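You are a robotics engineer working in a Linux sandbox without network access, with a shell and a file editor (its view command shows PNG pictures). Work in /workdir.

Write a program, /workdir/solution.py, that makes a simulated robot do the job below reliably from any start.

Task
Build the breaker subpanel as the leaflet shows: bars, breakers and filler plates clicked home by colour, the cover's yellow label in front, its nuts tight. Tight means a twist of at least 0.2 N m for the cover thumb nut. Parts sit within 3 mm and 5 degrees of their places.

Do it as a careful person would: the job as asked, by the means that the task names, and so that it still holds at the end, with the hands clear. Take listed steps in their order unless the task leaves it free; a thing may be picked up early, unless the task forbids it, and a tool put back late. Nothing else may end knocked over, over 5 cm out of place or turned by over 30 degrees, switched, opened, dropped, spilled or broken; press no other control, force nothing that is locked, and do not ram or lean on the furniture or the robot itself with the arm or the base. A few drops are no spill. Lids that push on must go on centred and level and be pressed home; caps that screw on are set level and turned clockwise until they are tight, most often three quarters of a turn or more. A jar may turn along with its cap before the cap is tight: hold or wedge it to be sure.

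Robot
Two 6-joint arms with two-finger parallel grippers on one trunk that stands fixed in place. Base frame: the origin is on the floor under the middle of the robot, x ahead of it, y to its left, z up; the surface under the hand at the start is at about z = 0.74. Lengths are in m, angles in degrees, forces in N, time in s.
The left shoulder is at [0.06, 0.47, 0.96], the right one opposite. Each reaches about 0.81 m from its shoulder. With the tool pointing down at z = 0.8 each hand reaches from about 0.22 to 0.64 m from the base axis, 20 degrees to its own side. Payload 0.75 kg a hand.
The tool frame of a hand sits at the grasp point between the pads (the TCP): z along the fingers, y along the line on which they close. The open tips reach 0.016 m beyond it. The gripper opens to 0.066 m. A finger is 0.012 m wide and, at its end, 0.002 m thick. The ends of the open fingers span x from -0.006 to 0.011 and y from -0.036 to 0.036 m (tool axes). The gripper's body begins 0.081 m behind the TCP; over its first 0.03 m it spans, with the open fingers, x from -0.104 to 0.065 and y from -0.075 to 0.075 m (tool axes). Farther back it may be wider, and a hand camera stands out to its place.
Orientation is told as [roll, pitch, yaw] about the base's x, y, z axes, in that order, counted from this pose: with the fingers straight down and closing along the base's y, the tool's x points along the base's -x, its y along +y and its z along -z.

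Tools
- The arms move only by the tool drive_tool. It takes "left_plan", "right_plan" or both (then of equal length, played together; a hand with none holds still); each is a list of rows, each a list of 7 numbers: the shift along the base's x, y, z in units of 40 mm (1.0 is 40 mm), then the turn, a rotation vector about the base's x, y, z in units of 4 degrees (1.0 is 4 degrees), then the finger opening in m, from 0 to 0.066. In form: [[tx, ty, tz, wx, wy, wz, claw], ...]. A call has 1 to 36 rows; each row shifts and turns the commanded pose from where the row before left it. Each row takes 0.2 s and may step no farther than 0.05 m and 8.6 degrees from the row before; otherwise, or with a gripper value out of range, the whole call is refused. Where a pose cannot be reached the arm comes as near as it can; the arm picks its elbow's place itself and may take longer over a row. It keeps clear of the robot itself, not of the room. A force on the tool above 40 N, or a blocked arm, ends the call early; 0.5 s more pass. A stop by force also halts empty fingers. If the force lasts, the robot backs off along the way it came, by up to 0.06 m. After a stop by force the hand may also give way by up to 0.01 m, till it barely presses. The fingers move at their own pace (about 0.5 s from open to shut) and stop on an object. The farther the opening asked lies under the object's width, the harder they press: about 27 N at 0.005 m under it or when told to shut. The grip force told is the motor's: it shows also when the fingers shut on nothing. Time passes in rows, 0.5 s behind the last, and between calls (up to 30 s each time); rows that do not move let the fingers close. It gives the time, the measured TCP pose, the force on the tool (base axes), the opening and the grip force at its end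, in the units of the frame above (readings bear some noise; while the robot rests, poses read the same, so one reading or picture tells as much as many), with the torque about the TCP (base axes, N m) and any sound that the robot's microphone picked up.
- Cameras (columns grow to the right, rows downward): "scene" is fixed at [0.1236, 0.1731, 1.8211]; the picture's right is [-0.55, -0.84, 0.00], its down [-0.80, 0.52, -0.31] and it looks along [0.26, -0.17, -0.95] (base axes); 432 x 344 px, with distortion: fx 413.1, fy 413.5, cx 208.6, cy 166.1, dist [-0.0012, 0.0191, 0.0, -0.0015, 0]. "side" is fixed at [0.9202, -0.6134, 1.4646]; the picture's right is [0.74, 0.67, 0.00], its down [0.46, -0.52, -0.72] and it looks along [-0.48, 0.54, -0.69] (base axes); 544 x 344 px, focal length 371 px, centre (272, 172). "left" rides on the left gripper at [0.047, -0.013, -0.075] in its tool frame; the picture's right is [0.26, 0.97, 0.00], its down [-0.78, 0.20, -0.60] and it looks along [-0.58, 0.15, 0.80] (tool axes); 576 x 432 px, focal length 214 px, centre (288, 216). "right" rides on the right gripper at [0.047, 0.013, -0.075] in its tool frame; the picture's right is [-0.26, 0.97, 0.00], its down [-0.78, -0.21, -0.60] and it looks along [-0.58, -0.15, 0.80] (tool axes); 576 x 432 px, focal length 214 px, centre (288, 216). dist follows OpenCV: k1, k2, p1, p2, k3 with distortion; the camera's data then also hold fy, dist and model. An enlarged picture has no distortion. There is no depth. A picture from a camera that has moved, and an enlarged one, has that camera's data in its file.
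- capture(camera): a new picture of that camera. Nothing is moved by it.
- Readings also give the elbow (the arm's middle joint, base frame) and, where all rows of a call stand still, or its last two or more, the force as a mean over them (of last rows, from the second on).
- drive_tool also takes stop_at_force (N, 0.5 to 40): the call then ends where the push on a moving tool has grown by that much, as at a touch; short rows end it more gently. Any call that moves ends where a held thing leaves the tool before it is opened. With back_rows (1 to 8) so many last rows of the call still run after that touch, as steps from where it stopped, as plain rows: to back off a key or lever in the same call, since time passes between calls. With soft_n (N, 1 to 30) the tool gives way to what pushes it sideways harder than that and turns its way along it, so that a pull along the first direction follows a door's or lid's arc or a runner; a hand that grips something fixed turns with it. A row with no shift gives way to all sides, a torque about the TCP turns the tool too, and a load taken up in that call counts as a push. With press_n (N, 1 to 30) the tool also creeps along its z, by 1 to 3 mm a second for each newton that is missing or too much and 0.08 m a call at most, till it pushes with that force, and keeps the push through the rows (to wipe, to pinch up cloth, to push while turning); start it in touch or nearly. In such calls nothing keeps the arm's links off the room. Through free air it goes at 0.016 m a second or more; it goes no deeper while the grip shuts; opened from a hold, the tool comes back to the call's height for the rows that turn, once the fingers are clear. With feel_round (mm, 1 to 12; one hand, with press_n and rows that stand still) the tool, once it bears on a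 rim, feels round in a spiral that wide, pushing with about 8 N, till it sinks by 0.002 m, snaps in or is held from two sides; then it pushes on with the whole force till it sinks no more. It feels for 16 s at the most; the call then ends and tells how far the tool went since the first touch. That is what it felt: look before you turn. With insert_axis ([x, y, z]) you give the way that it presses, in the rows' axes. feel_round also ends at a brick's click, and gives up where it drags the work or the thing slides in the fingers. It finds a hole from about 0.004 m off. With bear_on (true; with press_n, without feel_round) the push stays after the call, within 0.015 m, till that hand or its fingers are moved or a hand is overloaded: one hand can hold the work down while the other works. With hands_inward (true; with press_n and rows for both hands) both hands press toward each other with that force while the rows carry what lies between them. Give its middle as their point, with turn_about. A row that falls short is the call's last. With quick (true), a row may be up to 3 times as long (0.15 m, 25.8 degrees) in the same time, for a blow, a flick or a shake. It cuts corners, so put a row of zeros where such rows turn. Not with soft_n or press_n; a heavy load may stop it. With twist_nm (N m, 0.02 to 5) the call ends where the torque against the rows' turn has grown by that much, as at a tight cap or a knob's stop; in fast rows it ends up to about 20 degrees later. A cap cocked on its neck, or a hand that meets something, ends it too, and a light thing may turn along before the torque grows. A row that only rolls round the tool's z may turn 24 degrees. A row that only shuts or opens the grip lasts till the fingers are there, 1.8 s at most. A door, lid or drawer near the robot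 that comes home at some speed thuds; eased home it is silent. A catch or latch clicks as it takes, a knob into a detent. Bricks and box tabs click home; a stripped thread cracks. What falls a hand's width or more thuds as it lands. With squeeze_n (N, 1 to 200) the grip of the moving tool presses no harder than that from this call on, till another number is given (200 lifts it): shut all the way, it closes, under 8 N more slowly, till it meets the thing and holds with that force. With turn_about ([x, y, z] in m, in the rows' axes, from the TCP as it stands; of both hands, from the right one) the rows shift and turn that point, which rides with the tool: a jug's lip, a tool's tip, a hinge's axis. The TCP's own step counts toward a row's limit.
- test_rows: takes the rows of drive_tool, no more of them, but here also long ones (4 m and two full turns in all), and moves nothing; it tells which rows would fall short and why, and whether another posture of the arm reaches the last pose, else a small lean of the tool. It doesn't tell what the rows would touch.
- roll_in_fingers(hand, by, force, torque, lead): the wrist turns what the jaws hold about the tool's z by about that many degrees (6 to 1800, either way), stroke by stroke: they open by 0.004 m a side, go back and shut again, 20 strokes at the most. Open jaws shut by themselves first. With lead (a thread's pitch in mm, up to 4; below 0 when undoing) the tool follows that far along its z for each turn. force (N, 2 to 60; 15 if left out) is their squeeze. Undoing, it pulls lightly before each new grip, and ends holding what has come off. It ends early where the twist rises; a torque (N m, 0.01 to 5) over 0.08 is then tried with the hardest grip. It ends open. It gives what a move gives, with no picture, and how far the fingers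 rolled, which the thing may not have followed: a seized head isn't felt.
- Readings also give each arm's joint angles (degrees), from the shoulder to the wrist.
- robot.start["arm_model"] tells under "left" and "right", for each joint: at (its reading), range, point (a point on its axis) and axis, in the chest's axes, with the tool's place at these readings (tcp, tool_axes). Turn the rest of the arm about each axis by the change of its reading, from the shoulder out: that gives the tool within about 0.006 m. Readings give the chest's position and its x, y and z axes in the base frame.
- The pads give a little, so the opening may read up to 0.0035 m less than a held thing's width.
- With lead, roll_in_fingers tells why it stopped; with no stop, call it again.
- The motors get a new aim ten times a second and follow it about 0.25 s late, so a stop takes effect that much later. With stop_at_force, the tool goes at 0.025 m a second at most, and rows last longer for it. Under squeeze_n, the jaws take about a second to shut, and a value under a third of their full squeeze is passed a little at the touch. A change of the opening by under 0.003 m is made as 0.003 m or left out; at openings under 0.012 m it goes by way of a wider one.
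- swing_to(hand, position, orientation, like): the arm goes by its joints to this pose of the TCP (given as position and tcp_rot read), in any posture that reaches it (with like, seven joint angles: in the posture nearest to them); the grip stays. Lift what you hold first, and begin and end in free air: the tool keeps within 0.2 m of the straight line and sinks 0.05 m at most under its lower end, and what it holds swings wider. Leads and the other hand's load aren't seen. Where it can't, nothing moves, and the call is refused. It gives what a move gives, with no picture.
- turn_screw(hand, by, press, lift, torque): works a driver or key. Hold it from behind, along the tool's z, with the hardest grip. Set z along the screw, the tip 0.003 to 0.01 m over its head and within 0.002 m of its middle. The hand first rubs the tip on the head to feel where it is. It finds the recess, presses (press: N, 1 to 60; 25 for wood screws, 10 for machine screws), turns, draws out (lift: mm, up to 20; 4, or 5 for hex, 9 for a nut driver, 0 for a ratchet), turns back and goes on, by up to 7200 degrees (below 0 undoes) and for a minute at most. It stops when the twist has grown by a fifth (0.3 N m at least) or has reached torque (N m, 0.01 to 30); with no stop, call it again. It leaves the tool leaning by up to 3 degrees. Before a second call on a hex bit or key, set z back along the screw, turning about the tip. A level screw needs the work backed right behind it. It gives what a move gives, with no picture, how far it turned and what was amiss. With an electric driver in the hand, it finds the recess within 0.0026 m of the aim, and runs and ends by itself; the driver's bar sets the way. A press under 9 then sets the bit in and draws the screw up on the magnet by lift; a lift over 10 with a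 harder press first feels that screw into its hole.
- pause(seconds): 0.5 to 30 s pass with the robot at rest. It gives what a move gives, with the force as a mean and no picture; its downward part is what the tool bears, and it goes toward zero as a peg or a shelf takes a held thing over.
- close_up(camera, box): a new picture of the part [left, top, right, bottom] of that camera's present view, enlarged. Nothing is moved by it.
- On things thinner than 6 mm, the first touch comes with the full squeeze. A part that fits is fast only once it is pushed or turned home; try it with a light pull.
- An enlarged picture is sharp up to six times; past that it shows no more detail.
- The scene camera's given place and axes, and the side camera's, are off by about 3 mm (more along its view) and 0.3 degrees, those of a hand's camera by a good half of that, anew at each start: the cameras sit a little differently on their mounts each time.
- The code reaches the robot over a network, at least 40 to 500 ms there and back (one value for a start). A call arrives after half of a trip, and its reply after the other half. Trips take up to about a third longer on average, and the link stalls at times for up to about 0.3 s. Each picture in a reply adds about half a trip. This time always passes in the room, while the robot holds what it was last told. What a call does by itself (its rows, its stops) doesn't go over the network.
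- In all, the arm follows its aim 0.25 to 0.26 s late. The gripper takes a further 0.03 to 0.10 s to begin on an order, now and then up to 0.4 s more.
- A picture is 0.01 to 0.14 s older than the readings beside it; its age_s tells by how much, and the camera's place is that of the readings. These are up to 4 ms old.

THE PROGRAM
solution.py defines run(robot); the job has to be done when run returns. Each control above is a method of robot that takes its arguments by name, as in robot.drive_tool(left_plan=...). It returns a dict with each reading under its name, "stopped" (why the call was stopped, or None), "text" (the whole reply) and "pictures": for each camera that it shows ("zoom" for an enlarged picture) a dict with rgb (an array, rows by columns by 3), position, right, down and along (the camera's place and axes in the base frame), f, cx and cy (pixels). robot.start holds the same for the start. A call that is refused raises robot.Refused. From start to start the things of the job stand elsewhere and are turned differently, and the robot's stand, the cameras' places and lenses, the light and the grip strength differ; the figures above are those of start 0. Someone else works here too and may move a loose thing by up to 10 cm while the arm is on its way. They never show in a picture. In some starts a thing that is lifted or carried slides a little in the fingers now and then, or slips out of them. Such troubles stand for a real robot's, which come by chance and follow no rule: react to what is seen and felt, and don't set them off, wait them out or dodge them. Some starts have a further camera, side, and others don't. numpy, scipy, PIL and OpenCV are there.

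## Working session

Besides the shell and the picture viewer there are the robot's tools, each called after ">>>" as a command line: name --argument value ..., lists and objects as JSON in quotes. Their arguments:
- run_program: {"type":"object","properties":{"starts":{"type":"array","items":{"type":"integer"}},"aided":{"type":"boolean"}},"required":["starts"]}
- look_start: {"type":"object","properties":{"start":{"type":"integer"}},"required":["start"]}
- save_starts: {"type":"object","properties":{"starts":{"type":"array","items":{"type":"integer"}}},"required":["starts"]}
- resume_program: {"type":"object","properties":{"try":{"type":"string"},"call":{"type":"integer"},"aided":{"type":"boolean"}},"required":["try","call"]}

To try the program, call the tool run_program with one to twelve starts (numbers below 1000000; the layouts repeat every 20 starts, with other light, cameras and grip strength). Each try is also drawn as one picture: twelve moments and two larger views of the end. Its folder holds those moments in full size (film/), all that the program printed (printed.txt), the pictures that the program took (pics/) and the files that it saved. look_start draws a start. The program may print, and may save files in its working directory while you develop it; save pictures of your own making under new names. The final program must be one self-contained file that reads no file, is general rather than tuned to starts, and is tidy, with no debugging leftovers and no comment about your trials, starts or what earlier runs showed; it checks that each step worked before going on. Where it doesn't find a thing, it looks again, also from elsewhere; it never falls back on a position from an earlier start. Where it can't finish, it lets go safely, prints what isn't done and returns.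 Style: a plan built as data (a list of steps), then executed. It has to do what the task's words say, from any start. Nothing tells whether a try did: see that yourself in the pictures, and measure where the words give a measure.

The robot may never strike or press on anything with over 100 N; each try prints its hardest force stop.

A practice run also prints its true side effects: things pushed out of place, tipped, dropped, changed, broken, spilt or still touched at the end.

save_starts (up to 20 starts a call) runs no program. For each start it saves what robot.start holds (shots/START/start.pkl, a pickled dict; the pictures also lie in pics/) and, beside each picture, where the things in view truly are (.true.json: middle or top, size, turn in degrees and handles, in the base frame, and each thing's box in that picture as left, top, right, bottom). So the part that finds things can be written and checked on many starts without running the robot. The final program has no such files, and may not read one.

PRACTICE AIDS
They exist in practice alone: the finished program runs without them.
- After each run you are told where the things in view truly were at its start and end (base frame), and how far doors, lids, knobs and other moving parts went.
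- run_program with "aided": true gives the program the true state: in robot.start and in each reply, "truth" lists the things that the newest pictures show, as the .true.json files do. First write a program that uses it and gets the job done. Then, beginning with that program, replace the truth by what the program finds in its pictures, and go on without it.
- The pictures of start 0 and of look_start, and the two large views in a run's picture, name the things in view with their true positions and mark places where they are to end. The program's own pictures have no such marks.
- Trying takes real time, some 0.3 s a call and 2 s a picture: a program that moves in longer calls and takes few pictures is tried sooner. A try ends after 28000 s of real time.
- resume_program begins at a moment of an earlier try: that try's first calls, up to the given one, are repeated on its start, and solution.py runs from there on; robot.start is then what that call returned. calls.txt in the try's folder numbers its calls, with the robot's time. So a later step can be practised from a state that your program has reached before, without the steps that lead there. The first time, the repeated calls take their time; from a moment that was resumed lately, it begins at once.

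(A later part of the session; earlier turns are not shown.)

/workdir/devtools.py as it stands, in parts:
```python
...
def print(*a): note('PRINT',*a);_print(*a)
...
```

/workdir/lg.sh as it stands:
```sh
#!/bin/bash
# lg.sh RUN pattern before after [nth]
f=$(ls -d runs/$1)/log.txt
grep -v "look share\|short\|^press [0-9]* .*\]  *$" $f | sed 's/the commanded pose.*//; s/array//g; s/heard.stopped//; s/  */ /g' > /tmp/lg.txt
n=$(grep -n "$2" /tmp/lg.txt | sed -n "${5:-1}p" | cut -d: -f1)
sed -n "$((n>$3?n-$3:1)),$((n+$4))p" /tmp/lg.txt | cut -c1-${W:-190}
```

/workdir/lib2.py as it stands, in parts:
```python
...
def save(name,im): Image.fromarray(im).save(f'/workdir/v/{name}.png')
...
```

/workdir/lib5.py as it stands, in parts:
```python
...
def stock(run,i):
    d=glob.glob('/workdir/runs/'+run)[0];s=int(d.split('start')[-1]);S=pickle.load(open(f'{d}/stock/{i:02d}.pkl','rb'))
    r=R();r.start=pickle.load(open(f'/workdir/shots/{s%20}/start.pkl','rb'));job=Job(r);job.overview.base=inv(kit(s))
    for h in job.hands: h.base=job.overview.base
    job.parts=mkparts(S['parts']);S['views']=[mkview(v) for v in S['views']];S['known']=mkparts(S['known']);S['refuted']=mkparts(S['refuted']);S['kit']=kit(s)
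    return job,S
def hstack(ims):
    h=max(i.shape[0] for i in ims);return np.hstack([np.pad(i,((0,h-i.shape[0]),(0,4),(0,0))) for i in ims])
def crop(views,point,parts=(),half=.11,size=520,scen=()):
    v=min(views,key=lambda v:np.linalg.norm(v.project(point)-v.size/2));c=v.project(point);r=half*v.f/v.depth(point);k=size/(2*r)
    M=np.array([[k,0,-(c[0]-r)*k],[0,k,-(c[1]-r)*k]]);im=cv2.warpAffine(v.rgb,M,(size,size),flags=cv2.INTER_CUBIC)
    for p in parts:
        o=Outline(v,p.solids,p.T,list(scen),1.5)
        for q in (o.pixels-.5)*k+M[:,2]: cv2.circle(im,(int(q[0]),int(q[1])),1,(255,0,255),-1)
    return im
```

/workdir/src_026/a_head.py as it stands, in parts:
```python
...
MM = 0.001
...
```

```bash
cd /workdir && cat runs/026*122/printed.txt | tail -12 | cut -c1-400; ./lg.sh '026*122' 'DROP' 8 14 1;  ./lg.sh '026*122' 'DROP' 8 14 2; ./lg.sh '026*122' 'DROP' 8 16 3
```

```text
green breaker: no hand gets to it; looking again
green breaker: no hand gets to it; looking again
green breaker: no hand gets to it; looking again
Not done ('click', 'breaker', 'green')
blue breaker: it has slipped out; looking again
blue breaker: no hand gets to it; looking again
blue breaker: no hand gets to it; looking again
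blue breaker: no hand gets to it; looking again
blue breaker: no hand gets to it; looking again
blue breaker: no hand gets to it; looking again
blue breaker: no hand gets to it; looking again
Not done ('click', 'breaker', 'blue')

HOP red breaker U cost 10 left w 12 lean 10 10 [-42.2 365.6 0.0] [-43.0 52.4 12.0] t 458.4
 [pic 31 t 465]
sight red breaker share 0.78 n 127 like 0.85 [-0.8 0.0 -1.0] [ 0.0 -0.1 -0.1]
 TRUE twenty amp breaker [-42.0 365.0 34.0] yaw -90.0 tilt 0 foot 0
land [ 0.6 1.7 -0.5]
land [ 0.1 -0.1 1.6]
gripped 12.3 expected 12
DROP lift
 None dropped []
slip at [-42.6 366.5 77.1]
PRINT red breaker: it has slipped out; looking again
follow 0.85 [-0.1 -0.1 0.0] [0.0 0.0 0.0]
stock: searched [('breaker', 'red')] found [('red breaker', 'U', ([-44.9, 365.8, 34.1]))] have 20
[stock 2 t 480]

HOP red breaker U cost 11 left w 12 lean 20 20 [-44.9 365.8 0.0] [-43.0 52.4 12.0] t 480.3
 [pic 32 t 496]
sight red breaker share 0.82 n 136 like 0.85 [-1.0 -0.3 -1.3] [-0.0 -0.1 -0.1]
 TRUE twenty amp breaker [-45.0 365.0 34.0] yaw -90.0 tilt 0 foot 0
land [ 0.1 1.3 -1.4]
land [-0.7 0.0 -0.4]
gripped 12.3 expected 12

HOP green breaker L cost 38 left w 57.6 lean 0 0 [ 69.9 261.6 12.3] [-175.0 114.1 12.3] t 560.3
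 [pic 38 t 569]
sight green breaker share 0.65 n 95 like 0.83 [-1.1 0.6 -0.3] [0.4 0.1 0.1]
 TRUE thirty amp breaker [ 52.0 233.0 12.0] yaw -3.0 tilt 90 foot 0
land [1.9 0.1 2.4]
land [-0.6 0.5 0.7]
gripped 57.0 expected 57.6
DROP carry
 None dropped []
slip at [-174.7 113.3 107.0]
PRINT green breaker: it has slipped out; looking again
follow 0.84 [ 0.1 -0.1 0.0] [0.0 0.0 0.0]
stock: searched [('breaker', 'green')] found [] have 19
[stock 3 t 590]
follow 0.84 [-0.0 0.0 0.0] [ 0.0 0.0 -0.0]
stock: searched [('breaker', 'green')] found [] have 19
[stock 4 t 590]
 accept green breaker T 0.95 [ 88.5 -17.3 84.7] tilt 155
stock: searched [('breaker', 'green')] found [('green breaker', 'T', ([ 88.5, -17.3, 84.7]))] have 20
PRINT green breaker: no hand gets to it; looking again
follow 0.85 [-0.0 -0.0 0.0] [0.0 0.0 0.0]
stock: searched [] found [] have 20
RESULT red breaker [0.3 0.5 0.0] [ 0.3 -0.3 0.5]

HOP blue breaker U cost 16 left w 12 lean 35 35 [ 71.3 184.4 0.0] [-43.0 -52.4 12.0] t 758.4
 [pic 42 t 765]
sight blue breaker share 0.82 n 140 like 0.87 [ 0.7 -0.0 -0.8] [-0.0 -0.0 -0.2]
 TRUE fifteen amp breaker [ 71.0 184.0 34.0] yaw -90.0 tilt 0 foot 0
land [ 0.4 -0.8 0.7]
gripped 12.3 expected 12
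DROP carry
 None dropped []
slip at [-41.0 -58.7 95.1]
PRINT blue breaker: it has slipped out; looking again
follow 0.82 [-0.0 -0.1 0.0] [ 0.0 0.0 -0.0]
 accept blue breaker T 0.97 [-42.0 -73.5 28.4] tilt 97
stock: searched [('breaker', 'blue')] found [('blue breaker', 'T', ([-42.0, -73.5, 28.4]))] have 20
[stock 11 t 785]
PRINT blue breaker: no hand gets to it; looking again
follow 0.84 [0.0 0.0 0.0] [0.0 0.0 0.0]
stock: searched [] found [] have 20
[stock 12 t 785]
PRINT blue breaker: no hand gets to it; looking again
follow 0.84 [ 0.0 -0.0 0.0] [0.0 0.0 0.0]
stock: searched [] found [] have 20
[stock 13 t 785]
PRINT blue breaker: no hand gets to it; looking again
```

View /workdir/runs/026_start122/film.png

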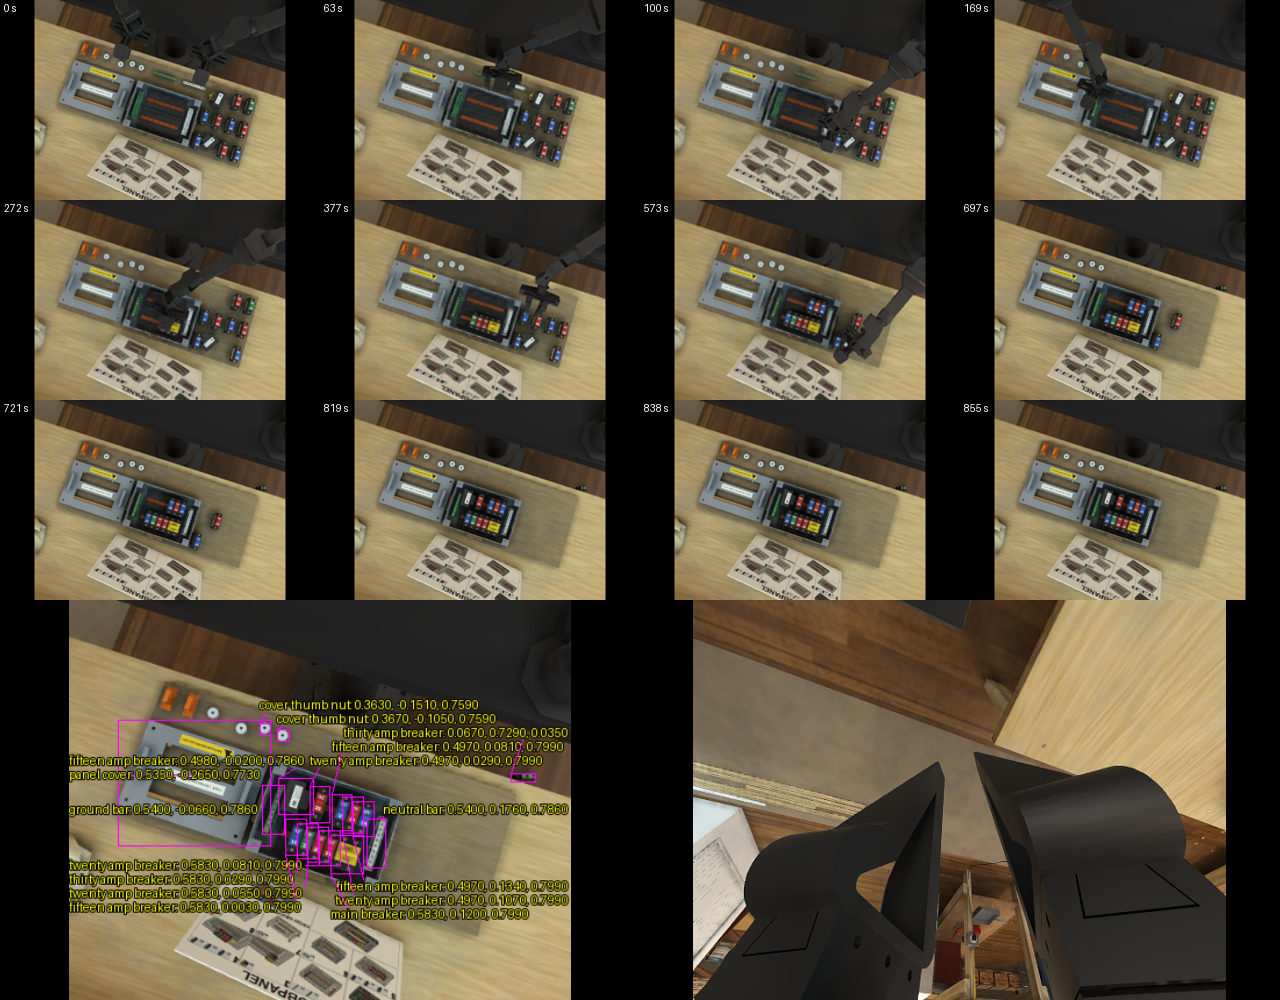

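```bash
cd /workdir && for s in 123 126 128 129 131 134 137 138; do echo "=== $s"; grep -n "DROP\|PRINT\|^HOP\|stock: searched \[(" runs/026*$s/log.txt | sed 's/array//g; s/  */ /g' > /tmp/a.txt; n=$(grep -n "no hand\|Not done" /tmp/a.txt | head -1 | cut -d: -f1); sed -n "$((n>9?n-9:1)),$((n))p" /tmp/a.txt | cut -c1-170; done; grep -c "DROP lift" runs/026*/log.txt | cut -d: -f2 | paste -sd+ | bc;  grep -c "DROP carry" runs/026*/log.txt | cut -d: -f2 | paste -sd+ | bc
```

```text
=== 123
4:HOP white bar U cost 10 left w 12.3 lean 10 10 [-169.8 100.0 -0.0] [ 0.0 121.0 26.0] t 6.1
17:DROP lift
20:PRINT white bar: it has slipped out; looking again
22:stock: searched [('bar', 'white')] found [('white bar', 'U', ([-172.2, 100.0, 9.0]))] have 20
25:HOP white bar U cost 11 left w 12.3 lean 20 20 [-172.2 100.0 0.0] [ 0.0 121.0 26.0] t 82.6
51:HOP green bar U cost 11 right w 12.3 lean 20 20 [-170.2 -44.9 -0.0] [ 0.0 -121.0 26.0] t 11.9
65:DROP carry
68:PRINT green bar: it has slipped out; looking again
71:stock: searched [('bar', 'green')] found [('green bar', 'T', ([-41.3, -90.3, 33.8]))] have 20
73:PRINT green bar: no hand gets to it; looking again
=== 126
306:HOP red breaker U cost 10 left w 12 lean 10 10 [-42.4 365.9 -0.0] [-43.0 52.4 12.0] t 594.3
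314:DROP lift
317:PRINT red breaker: it has slipped out; looking again
320:stock: searched [('breaker', 'red')] found [('red breaker', 'U', ([-44.3, 367.7, 34.1]))] have 20
323:HOP red breaker U cost 11 left w 12 lean 20 20 [-44.3 367.7 -0.0] [-43.0 52.4 12.0] t 614.6
347:HOP blue breaker U cost 11 left w 12 lean 20 20 [ 70.1 185.0 0.0] [-43.0 26.2 12.0] t 653.7
354:DROP carry
357:PRINT blue breaker: it has slipped out; looking again
360:stock: searched [('breaker', 'blue')] found [('blue breaker', 'T', ([-65.7, -19.5, 40.3]))] have 20
362:PRINT blue breaker: no hand gets to it; looking again
=== 128
325:HOP blue breaker U cost 10 left w 43.4 lean 0 0 [-42.5 185.2 -0.0] [-43.0 26.2 12.0] t 652.2
349:HOP green breaker T cost 29 left w 43.4 lean 22 70 [ 45.9 275.7 20.8] [ 0.0 320.0 0.0] t 685.4
362:DROP lift
365:PRINT green breaker: it has slipped out; looking again
368:stock: searched [('breaker', 'green')] found [('green breaker', 'T', ([ 56.6, 243.0, 21.7]))] have 20
371:HOP green breaker T cost 32 left w 43.4 lean 31 60 [ 47.2 275.7 22.5] [-60.0 240.0 0.0] t 716.7
387:PRINT green breaker: the fingers do not get to it; looking again
392:HOP green breaker T cost 38 left w 57.6 lean 2 0 [ 52.1 279.8 12.4] [-175.0 74.1 12.3] t 785.1
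413:HOP green breaker L cost 23 right w 43.4 lean 40 50 [-174.5 74.3 13.1] [-43.0 0.0 12.0] t 180.5
435:PRINT red breaker: no hand gets to it; looking again
=== 129
771:PRINT silver nut: it has slipped out; looking again
773:stock: searched [('nut', 'silver'), ('nut', 'silver')] found [('silver nut', 'U', ([ 56.5, -186.6, 7.0]))] have 19
776:HOP silver nut U cost 14 right w 25.6 lean 35 35 [ 56.5 -186.6 -0.0] [ 89.0 -134.0 55.0] t 1609.9
797:stock: searched [('nut', 'silver')] found [] have 19
799:stock: searched [('nut', 'silver')] found [] have 19
802:stock: searched [('nut', 'silver')] found [] have 19
805:stock: searched [('nut', 'silver')] found [] have 19
808:stock: searched [('nut', 'silver')] found [] have 19
811:stock: searched [('nut', 'silver')] found [] have 19
812:PRINT Not done ('start', 'nut', 'silver')
=== 131
466:stock: searched [('breaker', 'green'), ('breaker', 'blue')] found [('blue breaker', 'U', ([ 70.7, 183.0, 34.1])), ('green breaker', 'T', ([ 70.4, 234.4, 21.7]))] have
469:HOP blue breaker U cost inf left w 12 lean 35 35 [ 70.7 183.0 0.0] [-145.0 -40.0 0.0] t 1143.0
486:HOP green breaker T cost 37 left w 57.6 lean 34 25 [ 68.9 266.5 33.3] [-145.5 97.0 12.3] t 1217.2
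509:HOP green breaker L cost 20 right w 43.4 lean 45 45 [-145.1 98.0 12.2] [-43.0 0.0 12.0] t 801.4
518:DROP carry
521:PRINT green breaker: it has slipped out; looking again
523:stock: searched [('breaker', 'green'), ('nut', 'silver')] found [('silver nut', 'U', ([-175.7, -217.0, 7.1]))] have 19
526:stock: searched [('breaker', 'green')] found [] have 19
529:stock: searched [('breaker', 'green')] found [('green breaker', 'T', ([89.2, 6.8, 85.5]))] have 20
530:PRINT green breaker: no hand gets to it; looking again
=== 134
932:HOP silver nut U cost 16 right w 25.6 lean 10 10 [ -53.0 -205.7 -0.0] [ 89.0 -134.0 55.0] t 2005.1
937:PRINT silver nut: it is not where it was; looking again
939:stock: searched [('nut', 'silver'), ('nut', 'silver')] found [] have 18
942:stock: searched [('nut', 'silver'), ('nut', 'silver')] found [] have 18
944:stock: searched [('nut', 'silver'), ('nut', 'silver')] found [] have 18
953:stock: searched [('nut', 'silver'), ('nut', 'silver')] found [] have 18
956:stock: searched [('nut', 'silver'), ('nut', 'silver')] found [] have 18
959:stock: searched [('nut', 'silver'), ('nut', 'silver')] found [] have 18
962:stock: searched [('nut', 'silver'), ('nut', 'silver')] found [] have 18
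963:PRINT Not done ('start', 'nut', 'silver')
=== 137
698:stock: searched [('nut', 'silver'), ('nut', 'silver')] found [('silver nut', 'U', ([-162.5, -277.9, 7.0]))] have 19
701:HOP silver nut U cost 16 right w 25.6 lean 40 40 [-162.5 -277.9 -0.0] [-89.0 134.0 55.0] t 1302.3
752:HOP silver nut U cost 11 right w 25.6 lean 20 20 [-174.0 -333.0 -0.0] [ 89.0 -134.0 55.0] t 1349.3
769:stock: searched [('nut', 'silver')] found [] have 19
771:stock: searched [('nut', 'silver')] found [] have 19
774:stock: searched [('nut', 'silver')] found [] have 19
777:stock: searched [('nut', 'silver')] found [] have 19
780:stock: searched [('nut', 'silver')] found [] have 19
783:stock: searched [('nut', 'silver')] found [] have 19
784:PRINT Not done ('start', 'nut', 'silver')
=== 138
515:DROP lift
518:PRINT blue breaker: it has slipped out; looking again
520:stock: searched [('breaker', 'blue')] found [('blue breaker', 'U', ([-146.2, 38.4, 34.1]))] have 20
523:HOP blue breaker U cost 10 right w 12 lean 10 10 [-146.2 38.4 0.0] [-43.0 -52.4 12.0] t 991.1
530:DROP carry
533:PRINT blue breaker: it has slipped out; looking again
535:stock: searched [('breaker', 'blue')] found [] have 19
538:stock: searched [('breaker', 'blue')] found [] have 19
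541:stock: searched [('breaker', 'blue')] found [('blue breaker', 'T', ([80.6, 33.8, 75.3]))] have 20
542:PRINT blue breaker: no hand gets to it; looking againbash: bc: command not found
bash: bc: command not found
```

```bash
cd /workdir && grep -c "DROP lift" runs/026*/log.txt | cut -d: -f2 | paste -sd+ | python3 -c "print(eval(input()))"; grep -c "DROP carry" runs/026*/log.txt | cut -d: -f2 | paste -sd+ | python3 -c "print(eval(input()))";  grep -n "DROP\|PRINT\|^HOP\|stock: searched \[(" runs/026*128/log.txt | sed 's/array//g; s/  */ /g' | cut -c1-200 | sed -n 14,60p; ./lg.sh '026*128' 'HOP green breaker T' 0 45
```

```text
101
15
152:HOP red breaker U cost 13 left w 12 lean 10 10 [-154.6 305.1 -0.0] [43.0 0.0 12.0] t 311.4
159:DROP lift
162:PRINT red breaker: it has slipped out; looking again
164:stock: searched [('breaker', 'red')] found [('red breaker', 'U', ([-152.2, 304.9, 34.1]))] have 20
167:HOP red breaker U cost 13 left w 12 lean 25 25 [-152.2 304.9 0.0] [43.0 0.0 12.0] t 365.2
194:HOP green breaker U cost 13 left w 12 lean 25 25 [-154.7 365.1 -0.0] [ 43.0 -26.2 12.0] t 414.0
220:HOP blue breaker U cost 13 left w 12 lean 30 30 [ 69.5 185.3 -0.0] [ 43.0 -52.4 12.0] t 458.4
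245:HOP blue breaker U cost 9 left w 12 lean 0 0 [ 69.4 365.4 -0.0] [-43.0 78.7 12.0] t 496.2
253:DROP lift
256:PRINT blue breaker: it has slipped out; looking again
259:stock: searched [('breaker', 'red'), ('breaker', 'blue')] found [('blue breaker', 'U', ([ 66.3, 365.7, 34.1])), ('red breaker', 'T', ([143.2, 215.7, 9.5]))] have 20
262:HOP blue breaker U cost 9 left w 12 lean 10 10 [-42.7 305.3 -0.0] [-43.0 78.7 12.0] t 519.6
286:HOP red breaker U cost 9 left w 12 lean 10 10 [-42.5 245.3 -0.0] [-43.0 52.4 12.0] t 587.1
293:DROP lift
296:PRINT red breaker: it has slipped out; looking again
298:stock: searched [('breaker', 'red')] found [('red breaker', 'U', ([-46.2, 246.5, 34.1]))] have 20
301:HOP red breaker U cost 11 left w 43.4 lean 0 0 [-46.2 246.5 -0.0] [-43.0 52.4 12.0] t 606.2
325:HOP blue breaker U cost 10 left w 43.4 lean 0 0 [-42.5 185.2 -0.0] [-43.0 26.2 12.0] t 652.2
349:HOP green breaker T cost 29 left w 43.4 lean 22 70 [ 45.9 275.7 20.8] [ 0.0 320.0 0.0] t 685.4
362:DROP lift
365:PRINT green breaker: it has slipped out; looking again
368:stock: searched [('breaker', 'green')] found [('green breaker', 'T', ([ 56.6, 243.0, 21.7]))] have 20
371:HOP green breaker T cost 32 left w 43.4 lean 31 60 [ 47.2 275.7 22.5] [-60.0 240.0 0.0] t 716.7
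387:PRINT green breaker: the fingers do not get to it; looking again
392:HOP green breaker T cost 38 left w 57.6 lean 2 0 [ 52.1 279.8 12.4] [-175.0 74.1 12.3] t 785.1
413:HOP green breaker L cost 23 right w 43.4 lean 40 50 [-174.5 74.3 13.1] [-43.0 0.0 12.0] t 180.5
435:PRINT red breaker: no hand gets to it; looking again
439:PRINT red breaker: no hand gets to it; looking again
443:PRINT red breaker: no hand gets to it; looking again
447:PRINT red breaker: no hand gets to it; looking again
451:PRINT red breaker: no hand gets to it; looking again
455:PRINT red breaker: no hand gets to it; looking again
459:PRINT Not done ('click', 'breaker', 'red')
461:HOP blue breaker U cost 12 left w 43.4 lean 15 15 [ 66.2 365.8 -0.0] [-43.0 -52.4 12.0] t 831.2
HOP green breaker T cost 29 left w 43.4 lean 22 70 [ 45.9 275.7 20.8] [ 0.0 320.0 0.0] t 685.4
 [pic 41 t 691]
sight green breaker share 0.67 n 57 like 0.87 [ 3.6 1.5 -6.8] [-2.0 -0.3 -0.2]
 TRUE thirty amp breaker [ 59.0 245.0 12.0] yaw -3.0 tilt 90 foot 0
 [pic 42 t 694]
sight green breaker share 0.72 n 92 like 0.88 [ 0.4 1.0 -1.1] [ 2.2 -0.9 -0.3]
 TRUE thirty amp breaker [ 59.0 245.0 12.0] yaw -3.0 tilt 90 foot 0
land [ 1.1 -0.8 1.8]
land [-1.8 0.7 -0.4]
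land [ 0.3 -0.2 -0.1]
gripped 43.3 expected 43.4
DROP lift
 None dropped []
slip at [ 51.4 275.8 64.6]
PRINT green breaker: it has slipped out; looking again
follow 0.81 [ 0.1 -0.1 -0.0] [-0.0 -0.0 0.0]
 accept green breaker T 1.01 [ 56.6 243.0 21.7] tilt 91
stock: searched [('breaker', 'green')] found [('green breaker', 'T', ([ 56.6, 243.0, 21.7]))] have 20
[stock 6 t 717]

HOP green breaker T cost 32 left w 43.4 lean 31 60 [ 47.2 275.7 22.5] [-60.0 240.0 0.0] t 716.7
 [pic 43 t 762]
sight green breaker share 0.59 n 57 like 0.85 [ 4.4 1.9 -7.8] [-1.3 0.0 0.1]
 TRUE thirty amp breaker [ 62.0 246.0 12.0] yaw 1.0 tilt 90 foot 0
 [pic 44 t 765]
sight green breaker share 0.63 n 100 like 0.85 [ 0.7 1.4 -2.4] [ 2.2 -1.2 -0.4]
 TRUE thirty amp breaker [ 62.0 246.0 12.0] yaw 1.0 tilt 90 foot 0
land [ 2.0 -0.3 5.6]
land [2.3 0.3 5.8]
land [0.8 1.0 5.8]
land [ 0.8 -0.8 5.3]
PRINT green breaker: the fingers do not get to it; looking again
follow 0.81 [ 0.0 -0.0 -0.0] [-0.0 -0.0 -0.0]
stock: searched [] found [] have 20
[stock 7 t 785]

HOP green breaker T cost 38 left w 57.6 lean 2 0 [ 52.1 279.8 12.4] [-175.0 74.1 12.3] t 785.1
 [pic 45 t 800]
sight green breaker share 0.64 n 68 like 0.85 [-0.3 -0.9 0.7] [0.6 0.4 0.1]
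 TRUE thirty amp breaker [ 62.0 246.0 12.0] yaw 1.0 tilt 90 foot 0
 [pic 46 t 802]
sight green breaker share 0.67 n 101 like 0.83 [-0.1 0.0 0.2] [ 0.5 0.6 -0.1]
 TRUE thirty amp breaker [ 62.0 246.0 12.0] yaw 1.0 tilt 90 foot 0
land [ 0.2 -1.3 0.2]
gripped 57.7 expected 57.6
 [pic 47 t 814]
```

View /workdir/runs/026_start128/film.png

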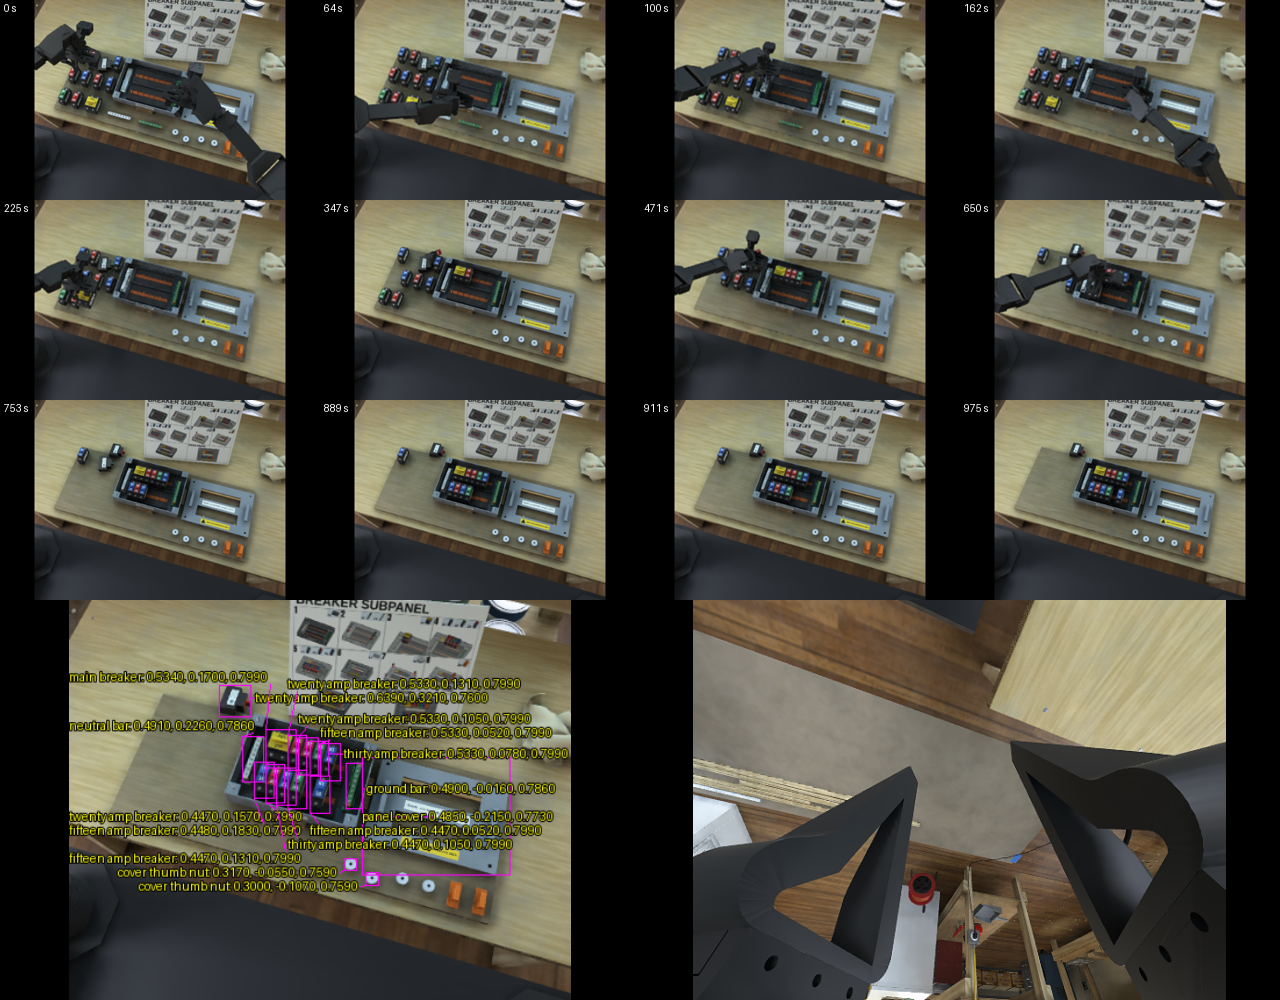

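```bash
cd /workdir && grep -n "DROP\|PRINT\|^HOP\|stock: searched \[(\|accept\|stopped" runs/026*128/log.txt | grep -v snap | sed 's/array//g; s/  */ /g' | cut -c1-220 | sed -n 1,22p; cat > t39.py <<'E'
exec(open('/workdir/lib5.py').read());note=print
run=sys.argv[1];pt=np.array(eval(sys.argv[2]))*MM;ims=[]
for i in map(int,sys.argv[3:]):
    job,S=stock(run,i);ims.append(crop(S['views'],pt,[p for p in job.parts if not p.home and np.linalg.norm(p.middle-pt)<.15],.12,430))
Image.fromarray(hstack(ims)).save('v/m.png')
E
python3 t39.py '026*128' '(80,240,20)' 0 1 2
```

```text
1: accept green breaker 1.02 [ 57.8 244.1 12.3] tilt 90
2:stock: searched [('bar', 'white'), ('bar', 'green'), ('main', 'yellow')] found [('blue breaker', 'U', ([ 70.0, 365.1, 34.1])), ('steel cover', 'U', ([ -5.3, -319.9, 21.3])), ('yellow main', 'U', ([-154.1, 227.0, 34.1])
5:HOP white bar U cost 9 left w 12.3 lean 0 0 [-170.3 99.5 -0.0] [ 0.0 121.0 26.0] t 4.8
36:HOP green bar U cost 13 right w 12.3 lean 30 30 [-170.3 -45.0 -0.0] [ 0.0 -121.0 26.0] t 11.8
67:HOP yellow main U cost 10 left w 38.1 lean 10 10 [-154.1 227.0 0.0] [43.0 65.5 12.0] t 110.7
75:DROP lift
76: heard/stopped None dropped []
78:PRINT yellow main: it has slipped out; looking again
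80:stock: searched [('main', 'yellow')] found [('yellow main', 'U', ([-158.2, 231.8, 34.1]))] have 20
83:HOP yellow main U cost 10 left w 38.1 lean 0 0 [-158.2 231.8 0.0] [43.0 65.5 12.0] t 202.5
110:HOP red breaker U cost 10 left w 12 lean 10 10 [-42.3 365.3 -0.0] [43.0 26.2 12.0] t 253.2
135:HOP red breaker U cost 11 left w 12 lean 20 20 [ 69.8 305.4 -0.0] [43.0 0.0 12.0] t 287.3
142:DROP carry
143: heard/stopped None dropped []
145:PRINT red breaker: it has slipped out; looking again
147: accept red breaker T 1.16 [108.8 214.4 44.9] tilt 65
148: accept green breaker T 0.87 [ 54.7 241.9 19.9] tilt 91
149:stock: searched [('breaker', 'red'), ('breaker', 'green')] found [('red breaker', 'T', ([108.8, 214.4, 44.9])), ('green breaker', 'T', ([ 54.7, 241.9, 19.9]))] have 20
152:HOP red breaker U cost 13 left w 12 lean 10 10 [-154.6 305.1 -0.0] [43.0 0.0 12.0] t 311.4
159:DROP lift
160: heard/stopped None dropped []
162:PRINT red breaker: it has slipped out; looking again
```

View /workdir/v/m.png

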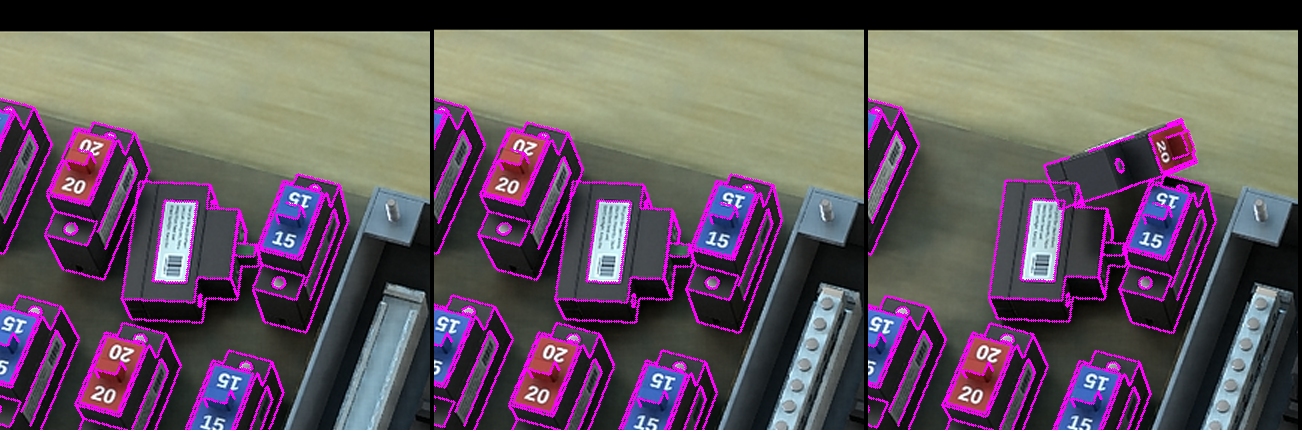

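```bash
cd /workdir && python3 - <<'E'
import glob,re
for d in sorted(glob.glob('runs/02[0-6]*')):
    try: L=open(d+'/log.txt').read().split('\n')
    except: continue
    hop=None
    for i,l in enumerate(L):
        if l.startswith('HOP'): hop=l
        if 'heard/stopped' in l and ('left the' in l or 'leaves' in l or 'slip' in l or 'lost' in l or 'gone' in l or 'held' in l) and 'dropped []' not in l:
            nxt=[x for x in L[i:i+4] if x.startswith('slip at')]
            print(d[5:],re.sub(' +',' ',l)[16:90],'|',re.sub(' +',' ',hop or '')[:95],'|',nxt)
E
```

```text
020_start23 ight None stopped in row 2 (right hand): the held thing left the tool; the | HOP silver nut U cost 9 right w 25.6 lean 0 0 [-172.9 -159.8 -0.0] [ -89.0 -134.0 55.0] t 69.8 | []
020_start23 ight None stopped in row 36 (right hand): the held thing left the tool; th | HOP silver nut U cost 9 right w 25.6 lean 0 0 [-172.9 -159.8 -0.0] [ -89.0 -134.0 55.0] t 69.8 | []
020_start23 ight None stopped in row 2 (right hand): the held thing left the tool; the | HOP silver nut U cost 9 right w 25.6 lean 0 0 [-172.9 -159.8 -0.0] [ -89.0 -134.0 55.0] t 69.8 | []
020_start23 ight None stopped in row 34 (right hand): the held thing left the tool; th | HOP silver nut U cost 9 right w 25.6 lean 0 0 [-172.9 -159.8 -0.0] [ -89.0 -134.0 55.0] t 69.8 | []
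020_start23 ight None stopped in row 13 (right hand): the held thing left the tool; th | HOP silver nut U cost 9 right w 25.6 lean 0 0 [-172.9 -159.8 -0.0] [ -89.0 -134.0 55.0] t 69.8 | []
022_start0 one stopped in row 17 (right hand): the held thing left the tool; the comm | HOP silver nut U cost 9 right w 25.6 lean 0 0 [-173.0 -333.3 -0.0] [ -89.0 -134.0 56.0] t 1094. | []
022_start0 one stopped in row 13 (left hand): the held thing left the tool; the comma | HOP silver nut U cost 14 left w 25.6 lean 30 30 [-173.0 -159.8 -0.0] [-89.0 134.0 56.0] t 1102. | []
022_start0 one stopped in row 2 (right hand): the held thing left the tool; the comma | HOP silver nut U cost 11 right w 25.6 lean 20 20 [-172.9 -217.7 -0.0] [ 89.0 -134.0 56.0] t 133 | []
022_start0 one stopped in row 20 (left hand): the held thing left the tool; the comma | HOP silver nut U cost 10 left w 25.6 lean 20 20 [-174.7 -80.0 -0.4] [ 89.0 134.0 56.0] t 1569.8 | []
022_start1 one stopped in row 5 (left hand): the held thing left the tool; the comman | HOP green breaker U cost 39 left w 12 lean 30 30 [ 69.9 245.1 0.0] [-175.0 40.0 0.0] t 394.2 | []
022_start1 one stopped in row 20 (right hand): the held thing left the tool; the comm | HOP silver nut U cost 9 right w 25.6 lean 10 10 [-172.9 -275.9 0.0] [ -89.0 -134.0 56.0] t 1099 | []
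022_start3 one stopped in row 33 (right hand): the held thing left the tool; the comm | HOP silver nut U cost 9 right w 25.6 lean 0 0 [-173.1 -160.3 -0.0] [ -89.0 -134.0 56.0] t 916.2 | []
022_start3 one stopped in row 5 (right hand): the held thing left the tool; the comma | HOP silver nut U cost 21 right w 25.6 lean 50 50 [-173.1 -218.2 -0.0] [-89.0 134.0 56.0] t 1163 | []
022_start3 one stopped in row 11 (right hand): the held thing left the tool; the comm | HOP silver nut U cost 14 right w 25.6 lean 35 35 [-173.1 -276.2 0.0] [ 89.0 -134.0 56.0] t 1635 | []
022_start3 one stopped in row 3 (left hand): the held thing left the tool; the comman | HOP silver nut U cost 12 left w 25.6 lean 30 30 [-174.6 -120.2 -0.6] [ 89.0 134.0 56.0] t 924.6 | []
022_start5 one stopped in row 6 (left hand): the held thing left the tool; the comman | HOP yellow main L cost 43 left w 43.4 lean 20 70 [-178.2 202.9 25.4] [-175.0 240.0 0.0] t 216.9 | []
022_start5 hud stopped in row 13 (left hand): the held thing left the tool; the comma | HOP red breaker U cost 29 left w 12 lean 0 0 [-153.8 304.5 0.0] [-160.0 200.0 0.0] t 685.5 | []
022_start5 one stopped in row 5 (left hand): the held thing left the tool; the comman | HOP green breaker U cost 28 left w 12 lean 20 20 [ 69.8 244.7 0.0] [-145.0 160.0 0.0] t 817.3 | []
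022_start5 one stopped in row 5 (left hand): the held thing left the tool; the comman | HOP blue breaker U cost 24 left w 12 lean 0 0 [-42.1 184.7 0.0] [-145.0 80.0 0.0] t 967.0 | []
022_start5 one stopped in row 24 (right hand): the held thing left the tool; the comm | HOP silver nut U cost 9 right w 25.6 lean 0 0 [-172.9 -334.3 -0.5] [ -89.0 -134.0 56.0] t 1671. | []
022_start5 one stopped in row 5 (right hand): the held thing left the tool; the comma | HOP silver nut U cost 16 right w 25.6 lean 35 35 [-172.8 -160.2 -0.0] [-89.0 134.0 56.0] t 1919 | []
023_start0 one stopped in row 21 (right hand): the held thing left the tool; the comm | HOP silver nut U cost 9 right w 25.6 lean 0 0 [-173.0 -217.6 -0.0] [ -89.0 -134.0 56.0] t 90.8 | []
023_start20 one stopped in row 17 (right hand): the held thing left the tool; the comm | HOP silver nut U cost 9 right w 25.6 lean 0 0 [-173.1 -217.9 -0.0] [ -89.0 -134.0 56.0] t 98.4 | []
023_start20 one stopped in row 14 (right hand): the held thing left the tool; the comm | HOP silver nut U cost 9 right w 25.6 lean 0 0 [-173.1 -217.9 -0.0] [ -89.0 -134.0 56.0] t 98.4 | []
023_start20 one stopped in row 7 (right hand): the held thing left the tool; the comma | HOP silver nut U cost 11 right w 25.6 lean 20 20 [-173.1 -159.9 -0.0] [ 89.0 -134.0 56.0] t 465 | ['slip at [-175.1 -159.9   93.3]']
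023_start3 one stopped in row 21 (right hand): the held thing left the tool; the comm | HOP silver nut U cost 9 right w 25.6 lean 0 0 [-173.2 -160.3 0.0] [ -89.0 -134.0 56.0] t 100.0 | []
024_start102 one stopped in row 4 (left hand): the held thing left the tool; the comman | HOP blue breaker U cost 11 left w 12 lean 20 20 [-41.6 304.8 0.0] [-43.0 26.2 12.0] t 544.6 | ['slip at [-42.2 305.8  70.4]']
024_start115 one stopped in row 5 (left hand): the held thing left the tool; the comman | HOP yellow main U cost 11 left w 38.1 lean 20 20 [-154.1 226.8 0.0] [43.0 65.5 12.0] t 192.0 | ['slip at [-153.3  229.8   76.1]']
024_start115 one stopped in row 5 (left hand): the held thing left the tool; the comman | HOP blue breaker U cost 19 left w 12 lean 40 40 [ 70.2 186.1 0.0] [ 43.0 -52.4 12.0] t 493.1 | ['slip at [ 70.9 187.7  83.5]']
024_start117 one stopped in row 5 (left hand): the held thing left the tool; the comman | HOP blue breaker U cost 21 left w 12 lean 0 0 [-42.1 184.9 0.0] [-145.0 120.0 0.0] t 416.3 | ['slip at [-41.2 183.9  75.4]']
026_start121 one stopped in row 4 (left hand): the held thing left the tool; the comman | HOP blue breaker U cost 18 left w 12 lean 45 45 [ 70.3 184.1 0.0] [-43.0 26.2 12.0] t 1100.8 | ['slip at [ 70.1 183.7  62.6]']
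026_start122 one stopped in row 7 (left hand): the held thing left the tool; the comman | HOP yellow main L cost 32 left w 43.4 lean 20 20 [-135.9 246.1 25.4] [-175.0 234.1 25.4] t 106. | ['slip at [-134.3  245.5  117.7]']
026_start125 one stopped in row 6 (right hand): the held thing left the tool; the comma | HOP blue breaker U cost 14 right w 12 lean 30 30 [-145.7 80.0 -0.5] [ 43.0 -52.4 12.0] t 669.6 | ['slip at [-144.1   78.5   86.8]']
026_start125 one stopped in row 5 (left hand): the held thing left the tool; the comman | HOP blue breaker U cost 21 left w 12 lean 10 10 [-41.4 305.5 -0.0] [-175.0 80.0 0.0] t 1166.9 | ['slip at [-41.2 305.1  73.9]']
026_start131 one stopped in row 5 (left hand): the held thing left the tool; the comman | HOP green breaker U cost 33 left w 12 lean 20 20 [ 69.8 245.0 0.0] [-175.0 80.0 0.0] t 485.0 | ['slip at [ 71.0 242.8  77.7]']
```

```bash
cd /workdir && grep -n "DROP\|PRINT\|^HOP\|stock: searched \[(\|accept\|stopped" runs/026*134/log.txt | grep -v "snap\|dropped" | sed 's/array//g; s/  */ /g' | cut -c1-190 | sed -n '/HOP cover/,$p' | head -40; ./lg.sh '026*134' 'does not sit level' 24 3;  ./lg.sh '026*134' 'does not click' 50 3
```

```text
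632:HOP cover right lean 20 [-33.0 0.0 80.4] 1370.9
681:HOP silver nut U cost 9 right w 25.6 lean 0 0 [-173.2 -276.0 0.0] [ -89.0 -134.0 55.0] t 1453.8
689:DROP lift
692:PRINT silver nut: it has slipped out; looking again
694:stock: searched [('nut', 'silver')] found [('silver nut', 'U', ([-175.4, -277.0, 7.1]))] have 20
697:HOP silver nut U cost 9 right w 25.6 lean 10 10 [-175.4 -277.0 0.0] [ -89.0 -134.0 55.0] t 1488.0
717:HOP silver nut U cost 14 right w 25.6 lean 30 30 [-173.1 -160.1 -0.0] [-89.0 134.0 55.0] t 1527.3
736:HOP silver nut U cost 11 right w 25.6 lean 20 20 [-173.0 -218.1 0.0] [ 89.0 -134.0 55.0] t 1558.1
756:PRINT silver nut: it does not sit level on its stud; looking again
758:stock: searched [('nut', 'silver')] found [('silver nut', 'U', ([ 118.4, -158.8, 7.1]))] have 20
761:HOP silver nut U cost 12 right w 25.6 lean 10 10 [-173.5 -333.8 0.0] [ 89.0 -134.0 55.0] t 1607.5
813:PRINT silver nut: it does not go in; looking again
818:HOP silver nut U cost 13 right w 25.6 lean 30 30 [ -64.3 -201.7 -0.5] [ 89.0 -134.0 55.0] t 1722.9
827:DROP lift
830:PRINT silver nut: it has slipped out; looking again
832:stock: searched [('nut', 'silver')] found [('silver nut', 'U', ([ -64.4, -202.3, 7.1]))] have 20
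835:HOP silver nut U cost 14 right w 25.6 lean 20 20 [ -64.4 -202.3 0.0] [ 89.0 -134.0 55.0] t 1761.7
888:PRINT silver nut: it does not stand as it was put; looking again
890:stock: searched [('nut', 'silver')] found [] have 19
893:HOP silver nut U cost 14 right w 25.6 lean 10 10 [ -53.2 -205.5 0.0] [ 89.0 -134.0 55.0] t 1881.5
904:PRINT silver nut: it is not where it was; looking again
906: accept silver nut 1.10 [ -53.0 -205.7 7.0] tilt 0
907:stock: searched [('nut', 'silver'), ('nut', 'silver')] found [('silver nut', 'U', ([ -53.0, -205.7, 7.0]))] have 19
910:HOP silver nut U cost 14 right w 25.6 lean 35 35 [ -53.0 -205.7 -0.0] [ 89.0 -134.0 55.0] t 1935.5
915:PRINT silver nut: it is not where it was; looking again
917: accept silver nut 1.00 [ -53.0 -205.7 7.0] tilt 0
918:stock: searched [('nut', 'silver'), ('nut', 'silver')] found [('silver nut', 'U', ([ -53.0, -205.7, 7.0]))] have 19
921:HOP silver nut U cost 16 right w 25.6 lean 30 30 [ -53.0 -205.7 -0.0] [ 89.0 -134.0 55.0] t 1972.0
926:PRINT silver nut: it is not where it was; looking again
928: accept silver nut 0.90 [ -53.0 -205.7 7.0] tilt 0
929:stock: searched [('nut', 'silver'), ('nut', 'silver')] found [('silver nut', 'U', ([ -53.0, -205.7, 7.0]))] have 19
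932:HOP silver nut U cost 16 right w 25.6 lean 10 10 [ -53.0 -205.7 -0.0] [ 89.0 -134.0 55.0] t 2005.1
937:PRINT silver nut: it is not where it was; looking again
939:stock: searched [('nut', 'silver'), ('nut', 'silver')] found [] have 18
942:stock: searched [('nut', 'silver'), ('nut', 'silver')] found [] have 18
944:stock: searched [('nut', 'silver'), ('nut', 'silver')] found [] have 18
953:stock: searched [('nut', 'silver'), ('nut', 'silver')] found [] have 18
956:stock: searched [('nut', 'silver'), ('nut', 'silver')] found [] have 18
959:stock: searched [('nut', 'silver'), ('nut', 'silver')] found [] have 18
962:stock: searched [('nut', 'silver'), ('nut', 'silver')] found [] have 18
land [ 0.2 -1.0 0.6]
lowered [0.7 0.6 6.0] [ 0.2 -0.2 -0.0]
 [pic 91 t 1558]
sight silver nut share 0.81 n 29 like 0.71 [-0.3 0.2 1.5] [ 0.2 0.2 -0.0]
 TRUE cover thumb nut [-89.0 134.0 69.0] yaw -165.0 tilt 0 foot 62
RESULT silver nut [-0.3 0.2 6.3] [ 0.2 0.2 -0.0]

HOP silver nut U cost 11 right w 25.6 lean 20 20 [-173.0 -218.1 0.0] [ 89.0 -134.0 55.0] t 1558.1
 [pic 92 t 1566]
sight silver nut share 0.90 n 33 like 0.73 [-1.2 -0.7 -0.5] [-0.0 0.0 -0.0]
 TRUE cover thumb nut [-173.0 -218.0 7.0] yaw -90.0 tilt 0 foot 0
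land [-1.6 -0.3 -2.2]
land [-1.8 -0.8 -0.9]
land [ 0.4 -0.5 -1.0]
gripped 24.4 expected 25.6
 [pic 93 t 1585]
in hand share 0.68 0.69 n 25 [ 0.2 0.0 -3.2] [-0.1 0.5 -0.0] at [ 89.9 -135.3 91.1] tilt 1 w 24.4
 TRUE cover thumb nut [ 91.0 -135.0 91.0] yaw -135.0 tilt 0 foot 84
land [-0.0 -0.4 -0.2]
lowered [ 4.0 2.0 10.7] [ 0.5 -1.0 -0.1]
wiggled [2.9 1.3 6.9]
 [pic 94 t 1599]
sight silver nut share 0.28 n 8 like 0.38 [-1.2 -0.1 0.1] [-0.5 0.0 0.0]
 TRUE cover thumb nut [ 91.0 -133.0 71.0] yaw -135.0 tilt 18 foot 59
PRINT silver nut: it does not sit level on its stud; looking again
follow 0.77 [ 0.1 -0.0 0.0] [-0.0 -0.0 0.1]
stock: searched [('nut', 'silver')] found [('silver nut', 'U', ([ 118.4, -158.8, 7.1]))] have 20
[stock 11 t 1463]
sight red breaker share 0.79 n 170 like 0.87 [ 1.1 0.4 -0.2] [-0.0 -0.0 -0.2]
 TRUE twenty amp breaker [-175.0 82.0 12.0] yaw -1.0 tilt 90 foot 0
land [-0.2 -0.1 -1.9]
land [ 0.9 0.6 -0.0]
gripped 43.2 expected 43.4
DROP lift
 None dropped []
slip at [-173.4 116.4 85.7]
PRINT red breaker: it has slipped out; looking again
follow 0.79 [ 0.0 -0.1 0.0] [-0.0 -0.0 0.0]
stock: searched [('breaker', 'red')] found [('red breaker', 'L', ([-174.9, 82.1, 12.3]))] have 20
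[stock 6 t 995]

HOP red breaker L cost 21 right w 43.4 lean 40 50 [-174.9 116.2 12.3] [-43.0 -26.2 12.0] t 1026.5
 [pic 60 t 1048]
sight red breaker share 0.02 n 3 like 0.00 [-3.8 -0.5 0.0] [ 0.0 -0.0 0.5]
PRINT red breaker: it is not where it was; looking again
follow 0.79 [ 0.0 -0.0 0.0] [-0.0 -0.0 -0.0]
stock: searched [('breaker', 'red')] found [('red breaker', 'L', ([-174.4, -12.5, 12.3]))] have 20
[stock 7 t 995]

HOP red breaker L cost 22 right w 43.4 lean 30 60 [-172.8 21.5 12.3] [-43.0 -26.2 12.0] t 1057.9
 [pic 61 t 1078]
sight red breaker share 0.71 n 153 like 0.88 [ 0.6 0.3 -0.3] [ 0.3 -0.0 -0.5]
 TRUE twenty amp breaker [-174.0 -12.0 12.0] yaw -1.0 tilt 90 foot 0
land [-1.2 -1.9 -2.3]
land [ 0.4 -0.3 -0.8]
gripped 43.2 expected 43.4
 [pic 62 t 1098]
in hand share 0.66 0.66 n 133 [-1.3 -0.5 0.7] [-0.4 0.3 -0.1] at [-45.6 -32.5 71.9] tilt 1 w 43.2
 TRUE twenty amp breaker [-45.0 -32.0 72.0] yaw -90.0 tilt 1 foot 37
land [ 1.3 0.1 -1.1]
lowered [1.2 0.6 4.8] [ 0.1 -0.2 -0.1]
 None stopped in row 2 (right hand): the force on the tool passed its limit at 40 N (the readings are from after the stop); 
press 30 [-0.9 -0.3 -1.5] [-0.4 -0.3 0.7] F [-2.0 -2.3 6.9] stopped in row 2 (right hand): the force on the tool passed its limit at 40 N (the readings are from after the stop); 
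 [pic 63 t 1124]
in hand share 0.65 0.65 n 133 [ 0.5 -0.3 0.3] [-0.3 -0.1 -0.1] at [-43.2 -32.5 72.2] tilt 1 w 43.2
 TRUE twenty amp breaker [-43.0 -32.0 72.0] yaw -90.0 tilt 1 foot 38
land [-1.3 0.0 -1.6]
land [-0.3 -0.7 -1.6]
lowered [1.8 0.2 5.5] [ 0.2 0.2 -0.1]
 None stopped in row 2 (right hand): the force on the tool passed its limit at 40 N (the readings are from after the stop); 
press 30 [-1.0 0.3 -0.9] [-0.3 -0.4 0.9] F [-3.7 -2.9 8.3] stopped in row 2 (right hand): the force on the tool passed its limit at 40 N (the readings are from after the stop); 
 [pic 64 t 1156]
in hand share 0.75 0.75 n 157 [-1.0 -1.6 0.7] [-1.6 -0.2 -0.4] at [-175.1 39.2 54.3] tilt 2 w 43.2
 TRUE twenty amp breaker [-175.0 39.0 55.0] yaw -90.0 tilt 1 foot 20
set [ 0.5 -0.0 -0.6]
 [pic 65 t 1165]
sight red breaker share 0.71 n 141 like 0.86 [ 0.4 0.4 -0.6] [-0.1 -0.2 0.1]
 TRUE twenty amp breaker [-175.0 40.0 34.0] yaw -89.0 tilt 0 foot 0
PRINT red breaker: it does not click home; looking again
follow 0.79 [0.2 0.3 0.0] [-0.0 -0.0 -0.0]
stock: searched [] found [] have 20
[stock 8 t 995]
```

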